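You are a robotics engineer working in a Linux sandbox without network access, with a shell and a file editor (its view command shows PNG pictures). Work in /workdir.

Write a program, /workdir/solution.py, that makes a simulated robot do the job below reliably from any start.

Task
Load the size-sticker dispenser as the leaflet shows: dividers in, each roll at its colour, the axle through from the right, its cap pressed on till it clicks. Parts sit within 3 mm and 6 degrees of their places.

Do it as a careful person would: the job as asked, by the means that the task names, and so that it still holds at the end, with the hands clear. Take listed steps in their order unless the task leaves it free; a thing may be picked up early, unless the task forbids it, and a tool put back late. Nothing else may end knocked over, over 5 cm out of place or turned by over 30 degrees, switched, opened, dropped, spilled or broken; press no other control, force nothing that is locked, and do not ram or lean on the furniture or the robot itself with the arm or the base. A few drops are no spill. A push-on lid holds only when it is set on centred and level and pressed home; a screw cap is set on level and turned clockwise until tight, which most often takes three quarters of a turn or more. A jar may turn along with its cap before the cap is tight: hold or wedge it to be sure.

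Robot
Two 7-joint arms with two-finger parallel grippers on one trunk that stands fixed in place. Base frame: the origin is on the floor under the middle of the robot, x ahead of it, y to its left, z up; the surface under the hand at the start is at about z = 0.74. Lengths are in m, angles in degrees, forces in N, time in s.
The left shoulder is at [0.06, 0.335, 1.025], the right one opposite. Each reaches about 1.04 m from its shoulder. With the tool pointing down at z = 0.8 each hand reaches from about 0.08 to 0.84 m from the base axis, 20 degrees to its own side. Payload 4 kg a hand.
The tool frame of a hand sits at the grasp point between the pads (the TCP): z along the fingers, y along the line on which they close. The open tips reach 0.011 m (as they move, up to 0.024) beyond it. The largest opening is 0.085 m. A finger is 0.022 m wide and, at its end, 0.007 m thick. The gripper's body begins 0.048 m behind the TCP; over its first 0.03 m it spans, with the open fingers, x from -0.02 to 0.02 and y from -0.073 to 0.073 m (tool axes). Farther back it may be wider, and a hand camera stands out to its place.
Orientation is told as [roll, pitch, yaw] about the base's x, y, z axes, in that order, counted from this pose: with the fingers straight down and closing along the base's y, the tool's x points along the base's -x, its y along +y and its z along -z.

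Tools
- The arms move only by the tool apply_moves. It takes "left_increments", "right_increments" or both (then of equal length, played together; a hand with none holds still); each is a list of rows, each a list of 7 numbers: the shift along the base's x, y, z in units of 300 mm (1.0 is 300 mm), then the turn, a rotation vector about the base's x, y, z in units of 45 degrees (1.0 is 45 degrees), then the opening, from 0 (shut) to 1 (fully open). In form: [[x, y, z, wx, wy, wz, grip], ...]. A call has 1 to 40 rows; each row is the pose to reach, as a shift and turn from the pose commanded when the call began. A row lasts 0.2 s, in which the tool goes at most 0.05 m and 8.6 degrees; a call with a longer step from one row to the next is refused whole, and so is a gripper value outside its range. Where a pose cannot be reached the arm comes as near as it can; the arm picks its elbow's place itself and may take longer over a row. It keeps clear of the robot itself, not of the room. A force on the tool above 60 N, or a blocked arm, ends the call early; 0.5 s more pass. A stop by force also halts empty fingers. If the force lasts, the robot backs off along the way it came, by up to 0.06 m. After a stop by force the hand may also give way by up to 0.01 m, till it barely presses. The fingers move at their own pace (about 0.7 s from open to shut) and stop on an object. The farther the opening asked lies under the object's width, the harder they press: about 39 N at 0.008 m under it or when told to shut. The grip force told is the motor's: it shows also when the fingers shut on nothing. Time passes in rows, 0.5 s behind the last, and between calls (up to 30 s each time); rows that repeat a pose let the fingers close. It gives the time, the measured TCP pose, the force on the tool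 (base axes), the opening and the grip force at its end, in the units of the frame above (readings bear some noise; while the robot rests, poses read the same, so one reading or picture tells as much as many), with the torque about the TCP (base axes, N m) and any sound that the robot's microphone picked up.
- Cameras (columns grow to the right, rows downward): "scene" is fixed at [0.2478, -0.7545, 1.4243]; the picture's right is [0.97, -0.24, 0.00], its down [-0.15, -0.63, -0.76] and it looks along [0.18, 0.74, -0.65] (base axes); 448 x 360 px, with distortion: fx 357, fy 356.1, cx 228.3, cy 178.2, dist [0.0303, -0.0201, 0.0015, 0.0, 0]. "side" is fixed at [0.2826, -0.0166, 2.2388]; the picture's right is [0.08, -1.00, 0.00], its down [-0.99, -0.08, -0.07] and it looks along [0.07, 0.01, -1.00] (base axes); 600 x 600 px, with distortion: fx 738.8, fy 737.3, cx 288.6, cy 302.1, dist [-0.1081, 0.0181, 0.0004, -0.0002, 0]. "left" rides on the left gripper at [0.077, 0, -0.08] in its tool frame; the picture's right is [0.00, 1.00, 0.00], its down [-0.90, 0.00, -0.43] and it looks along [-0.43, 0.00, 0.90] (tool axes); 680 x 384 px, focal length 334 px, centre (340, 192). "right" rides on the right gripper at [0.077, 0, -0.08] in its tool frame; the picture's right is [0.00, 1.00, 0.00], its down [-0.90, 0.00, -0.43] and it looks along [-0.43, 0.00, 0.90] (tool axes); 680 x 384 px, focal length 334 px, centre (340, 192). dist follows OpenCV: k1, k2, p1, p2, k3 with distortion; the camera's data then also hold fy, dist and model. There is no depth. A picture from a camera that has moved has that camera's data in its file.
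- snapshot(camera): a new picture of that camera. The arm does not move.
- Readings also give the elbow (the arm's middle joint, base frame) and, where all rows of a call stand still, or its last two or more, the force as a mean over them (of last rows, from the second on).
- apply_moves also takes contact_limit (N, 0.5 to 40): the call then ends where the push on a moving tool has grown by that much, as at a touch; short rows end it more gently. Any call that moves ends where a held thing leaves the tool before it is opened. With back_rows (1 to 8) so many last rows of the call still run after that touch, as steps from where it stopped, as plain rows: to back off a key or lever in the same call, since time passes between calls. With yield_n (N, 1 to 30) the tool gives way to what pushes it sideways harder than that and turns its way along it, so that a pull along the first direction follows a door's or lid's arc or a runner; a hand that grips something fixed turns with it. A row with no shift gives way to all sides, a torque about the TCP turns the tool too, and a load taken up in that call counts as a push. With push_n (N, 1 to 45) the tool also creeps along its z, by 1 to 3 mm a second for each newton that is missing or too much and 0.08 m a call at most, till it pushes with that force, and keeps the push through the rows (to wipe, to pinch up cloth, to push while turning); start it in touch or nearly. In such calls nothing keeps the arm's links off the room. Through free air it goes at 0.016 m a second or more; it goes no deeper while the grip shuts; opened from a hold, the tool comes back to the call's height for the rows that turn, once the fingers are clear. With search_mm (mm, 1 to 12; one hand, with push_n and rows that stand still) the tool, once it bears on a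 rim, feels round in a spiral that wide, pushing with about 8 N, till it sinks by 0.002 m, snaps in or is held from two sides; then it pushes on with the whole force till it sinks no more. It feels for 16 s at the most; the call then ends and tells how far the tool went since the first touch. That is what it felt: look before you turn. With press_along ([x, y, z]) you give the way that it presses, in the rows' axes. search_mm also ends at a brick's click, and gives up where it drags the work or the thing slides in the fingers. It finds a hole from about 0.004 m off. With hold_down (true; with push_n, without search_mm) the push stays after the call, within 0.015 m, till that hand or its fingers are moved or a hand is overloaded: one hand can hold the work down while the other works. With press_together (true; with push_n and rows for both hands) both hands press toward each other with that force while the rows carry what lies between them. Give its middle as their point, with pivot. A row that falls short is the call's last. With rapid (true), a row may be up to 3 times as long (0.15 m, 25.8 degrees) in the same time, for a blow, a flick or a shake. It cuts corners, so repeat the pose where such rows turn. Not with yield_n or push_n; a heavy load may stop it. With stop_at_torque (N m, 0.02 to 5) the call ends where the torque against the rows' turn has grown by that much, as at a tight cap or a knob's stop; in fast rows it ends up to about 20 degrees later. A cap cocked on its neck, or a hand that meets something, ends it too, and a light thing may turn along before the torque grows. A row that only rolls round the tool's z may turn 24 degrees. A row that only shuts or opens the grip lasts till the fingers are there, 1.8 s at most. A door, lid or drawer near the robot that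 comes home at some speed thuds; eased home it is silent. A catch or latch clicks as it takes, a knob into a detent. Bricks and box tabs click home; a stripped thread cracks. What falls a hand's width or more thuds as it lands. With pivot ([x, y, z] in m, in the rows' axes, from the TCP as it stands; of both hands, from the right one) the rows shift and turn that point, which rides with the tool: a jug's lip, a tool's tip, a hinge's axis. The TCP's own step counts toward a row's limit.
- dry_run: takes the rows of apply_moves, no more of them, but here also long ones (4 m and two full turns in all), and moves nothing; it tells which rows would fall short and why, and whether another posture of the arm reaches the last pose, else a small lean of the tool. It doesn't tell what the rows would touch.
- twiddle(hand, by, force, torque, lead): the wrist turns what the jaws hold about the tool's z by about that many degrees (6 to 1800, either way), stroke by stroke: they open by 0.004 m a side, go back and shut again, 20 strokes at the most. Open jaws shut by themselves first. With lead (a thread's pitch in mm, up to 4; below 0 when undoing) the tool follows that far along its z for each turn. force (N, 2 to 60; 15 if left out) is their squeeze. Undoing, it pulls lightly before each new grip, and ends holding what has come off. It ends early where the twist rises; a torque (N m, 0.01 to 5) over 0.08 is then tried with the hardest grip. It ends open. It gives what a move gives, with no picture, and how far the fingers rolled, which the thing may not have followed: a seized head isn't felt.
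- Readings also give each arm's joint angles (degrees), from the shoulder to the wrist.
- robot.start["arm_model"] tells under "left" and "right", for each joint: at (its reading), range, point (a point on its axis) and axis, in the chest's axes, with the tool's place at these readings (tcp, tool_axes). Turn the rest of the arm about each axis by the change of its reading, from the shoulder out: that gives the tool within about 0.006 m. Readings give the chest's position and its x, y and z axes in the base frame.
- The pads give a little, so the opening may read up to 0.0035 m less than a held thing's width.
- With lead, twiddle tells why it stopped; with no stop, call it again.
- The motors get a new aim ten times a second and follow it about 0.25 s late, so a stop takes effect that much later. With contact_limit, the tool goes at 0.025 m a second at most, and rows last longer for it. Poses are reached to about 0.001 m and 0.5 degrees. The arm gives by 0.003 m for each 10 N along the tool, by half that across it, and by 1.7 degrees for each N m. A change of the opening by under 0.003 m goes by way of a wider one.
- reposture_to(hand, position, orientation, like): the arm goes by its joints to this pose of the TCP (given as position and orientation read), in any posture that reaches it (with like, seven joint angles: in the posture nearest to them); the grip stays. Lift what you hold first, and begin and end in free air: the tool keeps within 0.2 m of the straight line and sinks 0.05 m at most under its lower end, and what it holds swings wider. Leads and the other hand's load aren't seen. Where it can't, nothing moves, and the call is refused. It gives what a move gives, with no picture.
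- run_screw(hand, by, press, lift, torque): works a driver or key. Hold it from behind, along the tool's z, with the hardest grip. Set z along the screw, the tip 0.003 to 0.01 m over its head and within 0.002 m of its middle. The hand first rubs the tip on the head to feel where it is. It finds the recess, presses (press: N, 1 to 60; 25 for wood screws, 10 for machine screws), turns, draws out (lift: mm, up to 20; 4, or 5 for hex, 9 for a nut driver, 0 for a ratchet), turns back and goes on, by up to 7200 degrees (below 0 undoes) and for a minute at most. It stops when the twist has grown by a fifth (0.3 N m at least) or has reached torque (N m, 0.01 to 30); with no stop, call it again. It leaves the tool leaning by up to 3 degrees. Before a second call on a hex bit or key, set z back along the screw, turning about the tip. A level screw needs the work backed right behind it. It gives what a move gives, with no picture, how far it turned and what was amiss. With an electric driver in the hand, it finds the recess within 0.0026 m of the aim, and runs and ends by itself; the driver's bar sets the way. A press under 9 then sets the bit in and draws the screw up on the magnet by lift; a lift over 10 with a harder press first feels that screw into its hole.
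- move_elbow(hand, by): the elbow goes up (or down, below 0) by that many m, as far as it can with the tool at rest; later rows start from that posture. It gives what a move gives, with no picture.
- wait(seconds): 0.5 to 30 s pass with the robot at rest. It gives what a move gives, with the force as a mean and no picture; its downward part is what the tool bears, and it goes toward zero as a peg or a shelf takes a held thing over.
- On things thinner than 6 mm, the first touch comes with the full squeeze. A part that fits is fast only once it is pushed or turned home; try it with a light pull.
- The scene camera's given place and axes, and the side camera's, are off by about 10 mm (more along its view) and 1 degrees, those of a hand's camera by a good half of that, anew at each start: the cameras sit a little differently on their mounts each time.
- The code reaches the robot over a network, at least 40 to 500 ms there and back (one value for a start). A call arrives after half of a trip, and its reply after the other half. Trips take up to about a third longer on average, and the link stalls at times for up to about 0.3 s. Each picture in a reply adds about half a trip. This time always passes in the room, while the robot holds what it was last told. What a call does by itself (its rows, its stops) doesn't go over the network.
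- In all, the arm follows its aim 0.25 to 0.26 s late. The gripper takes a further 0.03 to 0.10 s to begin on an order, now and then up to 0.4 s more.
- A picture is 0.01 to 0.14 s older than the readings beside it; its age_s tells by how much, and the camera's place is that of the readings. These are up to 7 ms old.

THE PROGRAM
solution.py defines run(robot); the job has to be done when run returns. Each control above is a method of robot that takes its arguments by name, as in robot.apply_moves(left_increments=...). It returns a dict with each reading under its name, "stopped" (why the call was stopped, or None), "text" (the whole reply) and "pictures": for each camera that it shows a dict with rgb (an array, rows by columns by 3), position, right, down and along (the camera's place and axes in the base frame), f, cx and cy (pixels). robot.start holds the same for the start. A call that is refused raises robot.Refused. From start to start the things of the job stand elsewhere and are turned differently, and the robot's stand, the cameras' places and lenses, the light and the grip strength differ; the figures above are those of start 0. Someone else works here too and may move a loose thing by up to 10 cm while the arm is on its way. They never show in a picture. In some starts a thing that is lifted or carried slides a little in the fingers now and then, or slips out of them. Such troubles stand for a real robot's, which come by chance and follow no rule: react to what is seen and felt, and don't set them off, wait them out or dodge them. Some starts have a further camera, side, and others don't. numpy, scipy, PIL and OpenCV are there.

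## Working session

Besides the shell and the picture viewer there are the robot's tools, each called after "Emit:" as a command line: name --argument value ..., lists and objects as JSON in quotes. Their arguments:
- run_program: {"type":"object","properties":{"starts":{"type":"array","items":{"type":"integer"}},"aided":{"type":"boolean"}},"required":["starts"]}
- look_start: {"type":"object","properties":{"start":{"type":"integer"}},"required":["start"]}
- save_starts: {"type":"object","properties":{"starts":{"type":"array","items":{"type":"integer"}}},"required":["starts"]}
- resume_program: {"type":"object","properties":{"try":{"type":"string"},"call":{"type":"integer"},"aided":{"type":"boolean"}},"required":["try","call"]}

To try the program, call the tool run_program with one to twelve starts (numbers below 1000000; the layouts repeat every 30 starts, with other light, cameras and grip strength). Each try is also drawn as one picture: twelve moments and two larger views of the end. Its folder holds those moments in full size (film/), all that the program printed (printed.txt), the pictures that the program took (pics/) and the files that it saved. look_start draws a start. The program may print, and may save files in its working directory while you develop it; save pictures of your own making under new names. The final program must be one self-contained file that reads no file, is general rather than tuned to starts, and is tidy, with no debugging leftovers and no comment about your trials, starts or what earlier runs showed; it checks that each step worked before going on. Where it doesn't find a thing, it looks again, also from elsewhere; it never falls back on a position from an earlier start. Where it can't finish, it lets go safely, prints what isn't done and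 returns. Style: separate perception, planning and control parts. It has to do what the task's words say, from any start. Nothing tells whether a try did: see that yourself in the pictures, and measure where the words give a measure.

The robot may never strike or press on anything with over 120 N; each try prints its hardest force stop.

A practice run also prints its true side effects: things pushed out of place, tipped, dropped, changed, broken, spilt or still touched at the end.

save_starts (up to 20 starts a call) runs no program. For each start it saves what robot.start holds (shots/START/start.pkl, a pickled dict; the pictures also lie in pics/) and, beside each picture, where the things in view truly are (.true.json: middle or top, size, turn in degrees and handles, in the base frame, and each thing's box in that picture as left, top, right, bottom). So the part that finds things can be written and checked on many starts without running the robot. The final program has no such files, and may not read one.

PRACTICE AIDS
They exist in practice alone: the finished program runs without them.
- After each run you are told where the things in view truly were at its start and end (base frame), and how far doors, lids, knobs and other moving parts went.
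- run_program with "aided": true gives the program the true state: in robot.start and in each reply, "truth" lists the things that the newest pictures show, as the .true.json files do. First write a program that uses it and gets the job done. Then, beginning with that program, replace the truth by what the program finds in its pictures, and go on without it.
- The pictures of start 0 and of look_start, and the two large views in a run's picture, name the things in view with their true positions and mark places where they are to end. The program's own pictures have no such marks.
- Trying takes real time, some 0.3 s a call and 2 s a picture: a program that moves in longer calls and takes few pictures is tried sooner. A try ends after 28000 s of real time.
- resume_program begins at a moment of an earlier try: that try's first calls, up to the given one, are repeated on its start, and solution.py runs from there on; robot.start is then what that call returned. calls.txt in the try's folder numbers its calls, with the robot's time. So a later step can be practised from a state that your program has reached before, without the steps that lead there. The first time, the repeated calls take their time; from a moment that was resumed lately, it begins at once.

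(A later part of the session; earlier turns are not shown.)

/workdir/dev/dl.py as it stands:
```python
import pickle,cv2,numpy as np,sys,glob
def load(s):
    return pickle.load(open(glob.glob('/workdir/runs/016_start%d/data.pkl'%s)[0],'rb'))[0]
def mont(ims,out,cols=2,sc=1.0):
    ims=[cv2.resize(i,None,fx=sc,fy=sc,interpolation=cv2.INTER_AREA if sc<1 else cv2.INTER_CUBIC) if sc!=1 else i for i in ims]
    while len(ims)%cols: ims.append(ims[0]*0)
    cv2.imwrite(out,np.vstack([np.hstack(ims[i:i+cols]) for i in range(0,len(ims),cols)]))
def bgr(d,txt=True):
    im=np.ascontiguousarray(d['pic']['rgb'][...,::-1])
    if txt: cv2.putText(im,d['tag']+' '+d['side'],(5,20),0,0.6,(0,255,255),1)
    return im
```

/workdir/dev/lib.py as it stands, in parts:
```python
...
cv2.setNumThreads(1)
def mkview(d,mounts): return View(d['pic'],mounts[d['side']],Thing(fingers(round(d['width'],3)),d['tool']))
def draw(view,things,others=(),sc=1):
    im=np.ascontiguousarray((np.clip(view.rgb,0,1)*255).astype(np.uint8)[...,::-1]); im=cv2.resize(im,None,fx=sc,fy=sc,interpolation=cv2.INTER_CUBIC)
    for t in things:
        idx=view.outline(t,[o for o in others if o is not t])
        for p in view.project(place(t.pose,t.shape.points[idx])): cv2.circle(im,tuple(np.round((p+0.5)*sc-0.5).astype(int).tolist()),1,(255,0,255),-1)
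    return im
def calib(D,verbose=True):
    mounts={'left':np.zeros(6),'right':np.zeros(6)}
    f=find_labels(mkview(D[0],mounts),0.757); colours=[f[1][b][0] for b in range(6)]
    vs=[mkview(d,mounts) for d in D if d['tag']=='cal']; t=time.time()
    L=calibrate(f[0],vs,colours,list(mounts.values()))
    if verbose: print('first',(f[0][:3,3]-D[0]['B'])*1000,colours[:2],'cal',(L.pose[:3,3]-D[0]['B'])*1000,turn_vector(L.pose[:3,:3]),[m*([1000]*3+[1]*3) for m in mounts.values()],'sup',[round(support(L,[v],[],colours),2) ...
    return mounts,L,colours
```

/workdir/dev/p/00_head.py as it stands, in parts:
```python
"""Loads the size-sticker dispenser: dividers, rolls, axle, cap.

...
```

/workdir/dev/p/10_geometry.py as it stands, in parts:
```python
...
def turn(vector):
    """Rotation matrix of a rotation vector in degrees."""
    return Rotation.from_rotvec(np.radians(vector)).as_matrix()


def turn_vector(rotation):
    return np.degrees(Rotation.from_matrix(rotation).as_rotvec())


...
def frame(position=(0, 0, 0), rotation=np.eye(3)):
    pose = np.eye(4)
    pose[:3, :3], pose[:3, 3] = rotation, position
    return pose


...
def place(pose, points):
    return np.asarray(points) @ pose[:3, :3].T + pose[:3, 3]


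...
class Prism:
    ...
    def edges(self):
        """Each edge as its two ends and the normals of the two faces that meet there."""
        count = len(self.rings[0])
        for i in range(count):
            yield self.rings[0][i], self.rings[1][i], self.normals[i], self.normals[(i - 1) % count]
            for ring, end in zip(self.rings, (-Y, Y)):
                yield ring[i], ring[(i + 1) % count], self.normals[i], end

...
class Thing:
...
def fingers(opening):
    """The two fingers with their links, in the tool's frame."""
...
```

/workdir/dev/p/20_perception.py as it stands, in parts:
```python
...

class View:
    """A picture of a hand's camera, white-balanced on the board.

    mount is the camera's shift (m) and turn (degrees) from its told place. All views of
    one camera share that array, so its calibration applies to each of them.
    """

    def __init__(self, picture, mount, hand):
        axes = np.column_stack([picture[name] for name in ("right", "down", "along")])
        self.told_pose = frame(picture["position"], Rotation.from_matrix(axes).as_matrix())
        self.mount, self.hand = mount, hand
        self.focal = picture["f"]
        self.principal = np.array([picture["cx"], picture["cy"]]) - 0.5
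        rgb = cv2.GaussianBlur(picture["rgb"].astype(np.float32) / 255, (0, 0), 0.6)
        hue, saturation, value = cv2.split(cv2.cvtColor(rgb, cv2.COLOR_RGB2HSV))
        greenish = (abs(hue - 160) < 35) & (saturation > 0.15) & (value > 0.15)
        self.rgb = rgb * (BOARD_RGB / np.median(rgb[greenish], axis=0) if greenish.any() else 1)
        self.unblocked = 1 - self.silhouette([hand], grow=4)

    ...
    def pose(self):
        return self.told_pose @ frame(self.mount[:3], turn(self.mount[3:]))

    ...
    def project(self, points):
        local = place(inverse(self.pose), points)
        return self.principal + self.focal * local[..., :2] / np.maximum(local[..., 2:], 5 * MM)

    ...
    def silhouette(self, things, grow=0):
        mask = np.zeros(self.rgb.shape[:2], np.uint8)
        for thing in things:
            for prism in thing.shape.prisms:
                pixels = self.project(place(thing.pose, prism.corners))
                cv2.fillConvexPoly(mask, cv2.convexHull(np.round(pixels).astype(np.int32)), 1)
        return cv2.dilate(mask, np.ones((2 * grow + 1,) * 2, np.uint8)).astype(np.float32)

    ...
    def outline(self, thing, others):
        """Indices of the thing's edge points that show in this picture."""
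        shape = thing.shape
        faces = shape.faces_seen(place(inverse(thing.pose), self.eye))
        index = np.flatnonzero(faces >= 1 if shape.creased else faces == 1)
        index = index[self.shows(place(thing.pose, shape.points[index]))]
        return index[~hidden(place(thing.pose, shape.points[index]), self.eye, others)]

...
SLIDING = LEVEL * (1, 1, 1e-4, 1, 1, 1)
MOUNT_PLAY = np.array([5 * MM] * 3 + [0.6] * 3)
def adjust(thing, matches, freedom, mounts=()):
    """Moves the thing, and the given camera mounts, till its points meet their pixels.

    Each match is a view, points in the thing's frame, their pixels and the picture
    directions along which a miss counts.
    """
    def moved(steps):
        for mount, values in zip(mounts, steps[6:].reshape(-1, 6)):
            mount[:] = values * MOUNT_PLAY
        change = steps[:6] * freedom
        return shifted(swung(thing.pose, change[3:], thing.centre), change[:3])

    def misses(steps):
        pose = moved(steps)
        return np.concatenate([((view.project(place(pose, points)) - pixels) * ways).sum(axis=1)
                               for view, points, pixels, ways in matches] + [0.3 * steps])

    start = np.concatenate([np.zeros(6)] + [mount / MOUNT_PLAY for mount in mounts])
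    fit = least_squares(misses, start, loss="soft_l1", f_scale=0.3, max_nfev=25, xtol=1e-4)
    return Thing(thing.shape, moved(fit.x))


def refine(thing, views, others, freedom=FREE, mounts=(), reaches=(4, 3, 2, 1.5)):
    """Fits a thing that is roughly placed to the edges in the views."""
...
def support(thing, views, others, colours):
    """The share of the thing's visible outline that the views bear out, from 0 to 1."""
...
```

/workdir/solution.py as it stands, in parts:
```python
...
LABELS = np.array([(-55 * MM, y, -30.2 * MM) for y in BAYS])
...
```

```bash
cd /workdir/dev && cat > t.py <<'E'
from lib import *
for s in (66,202,72):
    D=load(s)
    print([t for t in D[1]['truth'] if 'dispenser' in t['name']])
    mounts,L,colours=calib(D)
    vs=[mkview(d,mounts) for d in D if d['tag']=='cal']
    for k in range(3):
        L=refine(L,vs,[],LEVEL,list(mounts.values()),reaches=(2,1.5))
        print((L.pose[:3,3]-D[0]['B'])*1000,turn_vector(L.pose[:3,:3]),[m*([1000]*3+[1]*3) for m in mounts.values()])
    for v,d in zip(vs,[d for d in D if d['tag']=='cal']):
        T=refine(L,[v],[],SLIDING); idx=v.outline(L,[]); px,n,ok=v.edges(L,idx,2); r=((px-v.project(place(L.pose,LABELS.points[idx])))*n).sum(1)[ok]
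        rel=np.linalg.inv(d['tool'])@v.told_pose
        print(d['side'],len(idx),ok.sum(),'res mean %.2f sd %.2f'%(r.mean(),r.std()),(T.pose[:3,3]-L.pose[:3,3])*1000,turn_vector(T.pose[:3,:3]@L.pose[:3,:3].T)[2].round(2),rel[:3,3]*1000,turn_vector(rel[:3,:3]),d['pic']['age_s'])
E
python3 t.py
```

```text
[{'name': 'sticker dispenser', 'centre': [0.531, -0.11, 0.779], 'size': [0.208, 0.118, 0.06], 'yaw': -90.0, 'tilt': 0, 'foot_top_z': [0.749, 0.809]}, {'name': 'dispenser leaflet', 'centre': [0.809, -0.064, 0.873], 'size': [0.42, 0.193, 0.265], 'yaw': -80.0, 'tilt': 0, 'foot_top_z': [0.74, 1.005]}]
first [45.02 -9.98 38.21] ['red', 'yellow'] cal [50.03  1.16 39.  ] [-0.  -0.   0.6] [array([-2.62,  4.18,  9.84, -0.26,  0.  , -0.78]), array([-5.55, -4.24, -3.17, -0.05, -0.59, -0.78])] sup [np.float32(0.89), np.float32(0.86), np.float32(0.67), np.float32(0.89), np.float32(0.88), np.float32(0.66), np.float32(0.93), np.float32(0.94), np.float32(0.8), np.float32(0.91), np.float32(0.83), np.float32(0.91)] 1.4s
[50.03  1.18 39.07] [-0.   -0.    0.62] [array([-2.65,  4.17,  9.74, -0.27,  0.01, -0.8 ]), array([-5.52, -4.39, -3.26, -0.09, -0.6 , -0.8 ])]
[50.03  1.21 39.07] [-0.   -0.    0.64] [array([-2.54,  4.24,  9.8 , -0.24, -0.01, -0.83]), array([-5.61, -4.42, -3.24, -0.1 , -0.58, -0.82])]
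[50.03  1.23 39.08] [-0.   -0.    0.68] [array([-2.51,  4.15,  9.82, -0.27, -0.01, -0.86]), array([-5.64, -4.43, -3.26, -0.1 , -0.56, -0.86])]
right 144 138 res mean -0.02 sd 0.25 [ 0.02 -0.13  0.  ] -0.0 [ 76.57   0.17 -79.7 ] [-19.91 -19.99  88.38] 0.027
right 144 131 res mean -0.01 sd 0.48 [-0.38 -0.08  0.  ] 0.05 [ 76.27  -0.17 -79.42] [-20.06 -19.96  88.35] 0.033
right 144 115 res mean 0.02 sd 0.59 [ 0.02 -0.78  0.  ] 0.05 [ 75.93  -0.6  -79.52] [-20.01 -19.75  88.25] 0.033
right 144 138 res mean 0.06 sd 0.43 [-0.17  0.19 -0.  ] -0.14 [ 76.65   0.   -79.57] [-19.92 -20.03  88.41] 0.042
right 138 128 res mean 0.07 sd 0.34 [-0.02  0.18  0.  ] -0.07 [ 77.23  -0.14 -78.92] [-20.04 -19.99  88.4 ] 0.028
right 139 116 res mean 0.12 sd 0.68 [ 0.13 -0.91 -0.  ] 0.0 [ 76.62   0.1  -79.12] [-20.01 -19.94  88.32] 0.026
left 144 144 res mean -0.04 sd 0.26 [ 0.13 -0.04  0.  ] -0.02 [ 77.55  -0.58 -81.7 ] [-19.99 -19.91  88.4 ] 0.042
left 144 143 res mean -0.08 sd 0.37 [0.17 0.18 0.  ] 0.02 [ 77.8   -0.43 -81.09] [-19.97 -19.92  88.47] 0.035
left 144 127 res mean -0.01 sd 0.46 [-0.02 -0.43  0.  ] 0.01 [ 77.18   0.72 -80.97] [-20.07 -20.06  88.4 ] 0.038
left 144 140 res mean -0.01 sd 0.37 [0.14 0.14 0.  ] -0.15 [ 77.28  -1.08 -81.31] [-20.01 -19.85  88.45] 0.034
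left 131 118 res mean -0.08 sd 0.40 [-0.04 -0.36  0.  ] -0.02 [ 76.93   0.15 -81.31] [-19.98 -19.98  88.45] 0.017
left 131 130 res mean -0.04 sd 0.37 [-0.14  0.28  0.  ] 0.04 [ 76.47   0.09 -81.46] [-19.94 -19.96  88.37] 0.032
[{'name': 'sticker dispenser', 'centre': [0.531, -0.16, 0.779], 'size': [0.208, 0.118, 0.06], 'yaw': -90.0, 'tilt': 0, 'foot_top_z': [0.749, 0.809]}, {'name': 'dispenser leaflet', 'centre': [0.811, -0.123, 0.873], 'size': [0.42, 0.193, 0.265], 'yaw': -83.0, 'tilt': 0, 'foot_top_z': [0.74, 1.005]}]
first [47.64 -1.99 38.21] ['red', 'yellow'] cal [49.93  1.14 39.  ] [-0.  -0.   0.6] [array([ 5.64,  2.31, -3.89,  0.23,  0.57, -0.03]), array([-4.04,  3.41, -8.87,  0.44,  0.3 , -0.62])] sup [np.float32(0.91), np.float32(0.89), np.float32(0.73), np.float32(0.86), np.float32(0.88), np.float32(0.8), np.float32(0.86), np.float32(0.92), np.float32(0.89), np.float32(0.9), np.float32(0.88), np.float32(0.83)] 1.3s
[49.92  1.15 39.02] [-0.  -0.   0.6] [array([ 5.47,  2.34, -3.92,  0.23,  0.6 , -0.02]), array([-3.9 ,  3.41, -8.96,  0.44,  0.27, -0.63])]
[49.92  1.14 39.02] [-0.    0.    0.59] [array([ 5.49,  2.31, -3.91,  0.22,  0.59, -0.02]), array([-3.9 ,  3.46, -8.96,  0.45,  0.26, -0.62])]
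[49.92  1.21 39.02] [-0.    0.    0.66] [array([ 5.57,  2.32, -3.94,  0.23,  0.59, -0.09]), array([-3.85,  3.38, -8.92,  0.43,  0.26, -0.7 ])]
right 144 139 res mean -0.03 sd 0.27 [-0.06 -0.08 -0.  ] 0.03 [ 76.83   0.   -79.83] [-19.89 -19.94  88.39] 0.038
right 144 137 res mean 0.00 sd 0.48 [-0.39 -0.01 -0.  ] 0.04 [ 76.46   0.03 -79.47] [-19.96 -19.98  88.39] 0.034
right 144 122 res mean -0.12 sd 0.67 [ 0.04 -0.79 -0.  ] 0.03 [ 77.25   0.07 -79.53] [-19.97 -20.09  88.3 ] 0.048
right 144 135 res mean 0.00 sd 0.35 [ 0.02  0.09 -0.  ] -0.13 [ 77.11  -0.28 -79.38] [-19.91 -19.98  88.45] 0.032
right 137 129 res mean -0.03 sd 0.23 [ 0.05  0.14 -0.  ] -0.0 [ 77.01  -0.34 -79.42] [-19.91 -19.94  88.39] 0.053
right 137 123 res mean -0.21 sd 0.59 [ 0.34 -0.18  0.  ] 0.04 [ 77.04  -0.26 -79.4 ] [-20.11 -20.03  88.3 ] 0.048
left 144 133 res mean -0.10 sd 0.29 [0.12 0.15 0.  ] -0.0 [ 77.16  -0.55 -81.21] [-19.94 -20.05  88.35] 0.051
left 144 143 res mean 0.07 sd 0.38 [0.22 0.08 0.  ] 0.02 [ 77.51  -0.05 -80.87] [-19.91 -20.03  88.41] 0.052
left 144 133 res mean -0.01 sd 0.40 [-0.18 -0.33  0.  ] -0.06 [ 76.94   0.39 -81.23] [-19.88 -19.95  88.37] 0.051
left 144 140 res mean -0.04 sd 0.27 [-0.57 -0.58  0.  ] -0.72 [ 77.25  -0.3  -80.44] [-19.86 -20.09  88.37] 0.025
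left 137 132 res mean -0.07 sd 0.29 [-0.07 -0.14 -0.  ] -0.01 [ 76.76  -0.3  -81.29] [-19.97 -19.87  88.42] 0.052
left 137 125 res mean -0.14 sd 0.61 [-0.2   0.69  0.  ] 0.03 [ 76.57   0.34 -81.36] [-20.04 -20.03  88.34] 0.048
[{'name': 'sticker dispenser', 'centre': [0.431, -0.26, 0.779], 'size': [0.208, 0.118, 0.06], 'yaw': -90.0, 'tilt': 0, 'foot_top_z': [0.749, 0.809]}, {'name': 'dispenser leaflet', 'centre': [0.702, -0.324, 0.873], 'size': [0.42, 0.193, 0.265], 'yaw': -85.0, 'tilt': 0, 'foot_top_z': [0.74, 1.005]}]
first [43.    1.53 38.21] ['red', 'yellow'] cal [49.72  0.59 39.7 ] [-0.    0.    0.27] [array([ 2.29,  2.91,  0.81,  0.37,  0.56, -0.61]), array([-3.98, -2.52, -9.39,  0.22,  0.75, -0.94])] sup [np.float32(0.87), np.float32(0.91), np.float32(0.86), np.float32(0.83), np.float32(0.79), np.float32(0.71), np.float32(0.84), np.float32(0.93), np.float32(0.93), np.float32(0.91), np.float32(0.92), np.float32(0.92)] 1.4s
[49.73  0.63 39.69] [-0.    0.    0.31] [array([ 2.21,  2.9 ,  0.82,  0.37,  0.58, -0.65]), array([-3.9 , -2.51, -9.42,  0.22,  0.73, -0.98])]
[49.73  0.61 39.69] [-0.    0.    0.29] [array([ 2.22,  2.89,  0.82,  0.36,  0.58, -0.62]), array([-3.86, -2.6 , -9.41,  0.2 ,  0.72, -0.95])]
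[49.73  0.6  39.68] [-0.    0.    0.29] [array([ 2.25,  2.92,  0.82,  0.37,  0.57, -0.62]), array([-3.94, -2.5 , -9.39,  0.23,  0.74, -0.95])]
right 144 134 res mean -0.04 sd 0.28 [ 0.11 -0.05 -0.  ] -0.02 [ 77.13  -0.32 -79.48] [-20.04 -19.95  88.51] 0.027
right 144 142 res mean -0.01 sd 0.32 [ 0.07  0.03 -0.  ] 0.04 [ 77.14  -0.4  -79.29] [-20.08 -20.    88.42] 0.042
right 144 130 res mean -0.01 sd 0.54 [-0.38 -0.27 -0.  ] 0.03 [ 76.41  -0.01 -79.21] [-20.03 -20.04  88.37] 0.03
right 144 129 res mean -0.05 sd 0.58 [-0.42  0.32  0.  ] -0.06 [ 76.71  -0.24 -79.16] [-20.09 -20.09  88.41] 0.034
right 144 128 res mean -0.24 sd 0.59 [0.29 0.34 0.  ] 0.14 [ 77.15   0.52 -79.28] [-20.03 -20.07  88.48] 0.035
right 144 119 res mean -0.18 sd 0.70 [ 0.4  -0.28  0.  ] 0.11 [ 76.82  -0.02 -79.11] [-20.03 -19.99  88.43] 0.05
left 144 129 res mean -0.02 sd 0.34 [-0.82 -0.61  0.  ] -0.7 [ 77.36  -0.45 -81.41] [-20.04 -20.    88.43] 0.036
left 144 144 res mean 0.04 sd 0.32 [ 0.11  0.06 -0.  ] 0.01 [ 77.28  -0.37 -81.09] [-20.01 -20.01  88.47] 0.045
left 144 143 res mean 0.00 sd 0.39 [-0.18 -0.23  0.  ] -0.03 [ 77.19   0.73 -81.24] [-20.04 -20.08  88.43] 0.05
left 144 141 res mean -0.07 sd 0.28 [0.11 0.12 0.  ] 0.01 [ 77.61  -0.79 -81.34] [-19.96 -19.93  88.47] 0.029
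left 135 133 res mean -0.06 sd 0.26 [-0.1  -0.02  0.  ] 0.0 [ 77.13  -0.26 -81.52] [-19.92 -20.09  88.44] 0.045
left 135 135 res mean -0.07 sd 0.30 [-0.11  0.19  0.  ] 0.01 [ 76.4    0.52 -80.65] [-20.12 -19.94  88.46] 0.026
```

```bash
cd /workdir/dev && cat > t.py <<'E'
from lib import *
for mode in ('told','tool','avg'):
  print(mode)
  for s in (90,66,72,104,115,202,309):
    D=load(s)
    for d in D:
        p=d['pic']; told=frame(p['position'],Rotation.from_matrix(np.column_stack([p[n] for n in ('right','down','along')])).as_matrix()); d['rel']=inverse(d['tool'])@told; d['told']=told
    for side in('left','right'):
        rs=[d['rel'] for d in D if d['side']==side]; m=frame(np.mean([r[:3,3] for r in rs],0),Rotation.from_matrix([r[:3,:3] for r in rs]).mean().as_matrix())
        if mode=='told': print('   ',side,m[:3,3]*1000,np.std([r[:3,3] for r in rs],0)*1000,np.std([turn_vector(r[:3,:3]@m[:3,:3].T) for r in rs],0))
        for d in D:
            if d['side']==side and mode!='told':
                P=d['tool']@m
                if mode=='avg': P=frame((P[:3,3]+d['told'][:3,3])/2,d['told'][:3,:3])
                d['pic'].update(position=P[:3,3],right=P[:3,0],down=P[:3,1],along=P[:3,2])
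    mounts,L,colours=calib(D,False)
    vs=[mkview(d,mounts) for d in D if d['tag']=='cal']
    e=np.array([(refine(L,[v],[],SLIDING).pose[:2,3]-L.pose[:2,3])*1000 for v in vs])
    print(s,(L.pose[:3,3]-D[0]['B'])*1000,turn_vector(L.pose[:3,:3])[2].round(2),'rms',np.sqrt((e**2).mean(0)))
E
python3 t.py
```

```text
told
    left [ 77.27  -0.32 -81.18] [0.29 0.35 0.21] [0.04 0.04 0.04]
    right [ 76.87  -0.02 -79.42] [0.18 0.17 0.19] [0.05 0.04 0.03]
90 [50.08  0.43 38.84] -0.16 rms [0.29 0.35]
    left [ 77.25  -0.29 -81.31] [0.44 0.54 0.24] [0.05 0.05 0.04]
    right [ 76.83  -0.11 -79.33] [0.31 0.25 0.24] [0.05 0.05 0.04]
66 [50.03  1.16 39.  ] 0.6 rms [0.15 0.4 ]
    left [ 77.2   -0.25 -81.38] [0.33 0.46 0.28] [0.05 0.04 0.03]
    right [ 76.83  -0.11 -79.31] [0.22 0.25 0.19] [0.04 0.04 0.04]
72 [49.72  0.59 39.7 ] 0.27 rms [0.33 0.26]
    left [ 77.01   0.23 -81.69] [0.35 0.45 0.22] [0.04 0.05 0.04]
    right [ 76.68  -0.08 -79.31] [0.23 0.2  0.2 ] [0.04 0.04 0.03]
104 [49.56 -0.58 39.2 ] -0.11 rms [0.29 0.36]
    left [ 77.39  -0.35 -81.41] [0.43 0.47 0.26] [0.03 0.05 0.05]
    right [ 76.9   -0.05 -79.29] [0.23 0.27 0.24] [0.05 0.04 0.04]
115 [50.08  0.9  39.53] 0.16 rms [0.55 0.59]
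    left [ 77.02  -0.09 -81.15] [0.34 0.34 0.24] [0.05 0.04 0.03]
    right [ 76.84  -0.06 -79.44] [0.26 0.23 0.24] [0.04 0.05 0.04]
202 [49.93  1.14 39.  ] 0.6 rms [0.19 0.34]
    left [ 77.46   0.19 -81.15] [0.5  0.44 0.3 ] [0.04 0.04 0.03]
    right [ 76.79   0.04 -79.4 ] [0.21 0.25 0.24] [0.05 0.04 0.04]
309 [50.23 -0.36 39.83] -0.16 rms [0.11 0.51]
tool
90 [49.98 -0.34 38.22] -0.34 rms [0.16 0.14]
66 [50.07  0.33 38.22] 0.07 rms [0.21 0.19]
72 [50.01  0.05 38.41] -0.06 rms [0.29 0.11]
104 [49.93 -0.63 38.54] -0.66 rms [0.11 0.25]
115 [50.05  0.62 37.91] 0.49 rms [0.37 0.44]
202 [50.09  0.83 38.15] 0.64 rms [0.2  0.22]
309 [49.98  0.87 38.18] 0.93 rms [0.18 0.2 ]
avg
90 [50.05  0.37 38.65] -0.13 rms [0.09 0.18]
66 [50.07  0.71 38.58] 0.43 rms [0.12 0.3 ]
72 [49.84  0.27 38.98] 0.12 rms [0.28 0.23]
104 [49.7  -0.6  38.73] -0.26 rms [0.15 0.23]
115 [49.96  1.16 38.67] 0.73 rms [0.47 0.36]
202 [50.03  1.08 38.75] 0.5 rms [0.21 0.26]
309 [50.08  0.33 38.82] 0.4 rms [0.14 0.15]
```

```bash
cd /workdir/dev && cat > t.py <<'E'
from lib import *
for mode in ('tool','mix'):
  print(mode)
  for s in (90,66,72,104,115,202,309):
    D=load(s)
    for d in D:
        p=d['pic']; told=frame(p['position'],Rotation.from_matrix(np.column_stack([p[n] for n in ('right','down','along')])).as_matrix()); d['rel']=inverse(d['tool'])@told; d['told']=told
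    for side in('left','right'):
        rs=[d['rel'] for d in D if d['side']==side]; m=frame(np.mean([r[:3,3] for r in rs],0),Rotation.from_matrix([r[:3,:3] for r in rs]).mean().as_matrix())
        for d in D:
            if d['side']==side:
                P=d['tool']@m
                if mode=='mix': P=frame(d['tool'][:3,3]+d['told'][:3,:3]@m[:3,:3].T@m[:3,3],d['told'][:3,:3])
                d['pic'].update(position=P[:3,3],right=P[:3,0],down=P[:3,1],along=P[:3,2])
    for i in (0,14,15,16): D[i]['tag']='cal'
    mounts,L,colours=calib(D,False)
    vs=[mkview(d,mounts) for d in D if d['tag']=='cal']
    e=np.array([(refine(L,[v],[],SLIDING).pose[:2,3]-L.pose[:2,3])*1000 for v in vs])
    print(s,(L.pose[:3,3]-D[0]['B'])*1000,turn_vector(L.pose[:3,:3])[2].round(2),'rms',np.sqrt((e**2).mean(0)),np.median(abs(e),0))
E
python3 t.py
```

```text
tool
90 [49.97 -0.   38.18] 0.02 rms [0.9  0.22] [0.12 0.11]
66 [50.07  0.21 38.22] -0.06 rms [0.71 0.35] [0.19 0.16]
72 [50.02  0.18 38.38] 0.09 rms [0.94 0.23] [0.29 0.11]
104 [49.94  0.02 38.52] 0.04 rms [0.35 0.37] [0.07 0.17]
115 [50.03  0.13 37.89] -0.01 rms [0.82 0.43] [0.16 0.3 ]
202 [50.09  0.26 38.17] 0.05 rms [0.78 0.3 ] [0.2 0.2]
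309 [49.98  0.02 38.22] 0.02 rms [0.56 0.24] [0.1  0.18]
mix
90 [50.    0.19 38.3 ] -0.02 rms [0.89 0.25] [0.08 0.11]
66 [50.17  0.26 37.97] 0.01 rms [0.79 0.32] [0.17 0.12]
72 [49.98  0.11 38.33] 0.09 rms [0.9  0.29] [0.24 0.11]
104 [49.9  -0.17 38.43] 0.01 rms [0.37 0.29] [0.05 0.14]
115 [49.98  0.19 38.05] -0.05 rms [0.62 0.34] [0.14 0.2 ]
202 [50.12  0.51 38.36] 0.07 rms [0.88 0.22] [0.14 0.11]
309 [50.03 -0.01 38.23] -0.04 rms [0.61 0.28] [0.17 0.12]
```

```bash
cd /workdir/dev && python3 - <<'E'
import re
s=open('p/20_perception.py').read()
old=s[s.index('class View:'):s.index('        self.focal = picture["f"]')]
new='''class Camera:
    """How a camera sits on its hand: as it is told, and the error that calibration finds."""

    def __init__(self, picture, tool):
        axes = np.column_stack([picture[name] for name in ("right", "down", "along")])
        self.told = inverse(tool) @ frame(picture["position"], Rotation.from_matrix(axes).as_matrix())
        self.set_error(np.zeros(6))

    def set_error(self, error):
        self.error, self.mount = error, self.told @ frame(error[:3], turn(error[3:]))


class View:
    """A picture of a hand's camera, white-balanced on the board."""

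    def __init__(self, picture, camera, tool, opening):
        self.camera, self.tool = camera, tool
'''
s=s.replace(old,new).replace('self.silhouette([hand], grow=4)','self.silhouette([Thing(fingers(round(opening, 3)), tool)], grow=4)')
s=s.replace('return self.told_pose @ frame(self.mount[:3], turn(self.mount[3:]))','return self.tool @ self.camera.mount')
s=s.replace('''        for mount, values in zip(mounts, steps[6:].reshape(-1, 6)):
            mount[:] = values * MOUNT_PLAY''','''        for camera, values in zip(cameras, steps[6:].reshape(-1, 6)):
            camera.set_error(values * MOUNT_PLAY)''')
s=s.replace('[mount / MOUNT_PLAY for mount in mounts]','[camera.error / MOUNT_PLAY for camera in cameras]').replace('given camera mounts','given cameras').replace('mounts','cameras')
open('p/20_perception.py','w').write(s)
s=open('lib.py').read()
s=s.replace("return View(d['pic'],mounts[d['side']],Thing(fingers(round(d['width'],3)),d['tool']))","return View(d['pic'],mounts[d['side']],d['tool'],d['width'])")
s=s.replace("mounts={'left':np.zeros(6),'right':np.zeros(6)}","mounts={d['side']:Camera(d['pic'],d['tool']) for d in D[:8]}")
s=s.replace("for d in D if d['tag']=='cal']","for i,d in enumerate(D) if d['tag']=='cal' or i in(0,14,15,16)]").replace("[m*([1000]","[m.error*([1000]").replace("[round(support(L,[v],[],colours),2) for v in vs]","np.array([support(L,[v],[],colours) for v in vs])")
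open('lib.py','w').write(s)
E
cat > t.py <<'E'
from lib import *
D=load(90); mounts,L,colours=calib(D)
ims=[]
for i in range(17):
    v=mkview(D[i],mounts); e=(refine(L,[v],[],SLIDING).pose[:2,3]-L.pose[:2,3])*1000; print(i,D[i]['tag'],e,len(v.outline(L,[])))
    if i in(0,13,14,16): ims.append(draw(v,[L,Thing(fingers(0.085),v.tool)],sc=1))
mont(ims,'../tmp/a.png',2,1.2)
E
python3 t.py
```

```text
first [43.23  7.13 38.21] ['red', 'yellow'] cal [49.98  0.   38.18] [-0.    0.    0.03] [array([ 7.96, -3.15, -3.16,  0.59,  0.02, -0.48]), array([-1.79,  0.4 ,  3.68,  0.36, -0.28,  0.67])] sup [0.64 0.75 0.94 0.92 0.89 0.89 0.93 0.94 0.9  0.9  0.9  0.9  0.92 0.81 0.75 0.77] 1.7s
0 first [ 2.83 -0.14] 144
1 cal [0.4  0.21] 144
2 cal [-0.19 -0.35] 144
3 cal [-0.02 -0.1 ] 144
4 cal [-0.06  0.22] 144
5 cal [ 0.02 -0.05] 139
6 cal [ 0.07 -0.  ] 139
7 cal [-0.09 -0.03] 144
8 cal [0.29 0.12] 144
9 cal [-0.09 -0.05] 144
10 cal [ 0.14 -0.11] 144
11 cal [-0.1   0.03] 135
12 cal [-0.05  0.16] 136
13 survey [-0.95 -0.81] 80
14 survey [-1.99  0.15] 144
15 survey [-0.71 -0.55] 144
16 survey [-0.44 -0.4 ] 144
```

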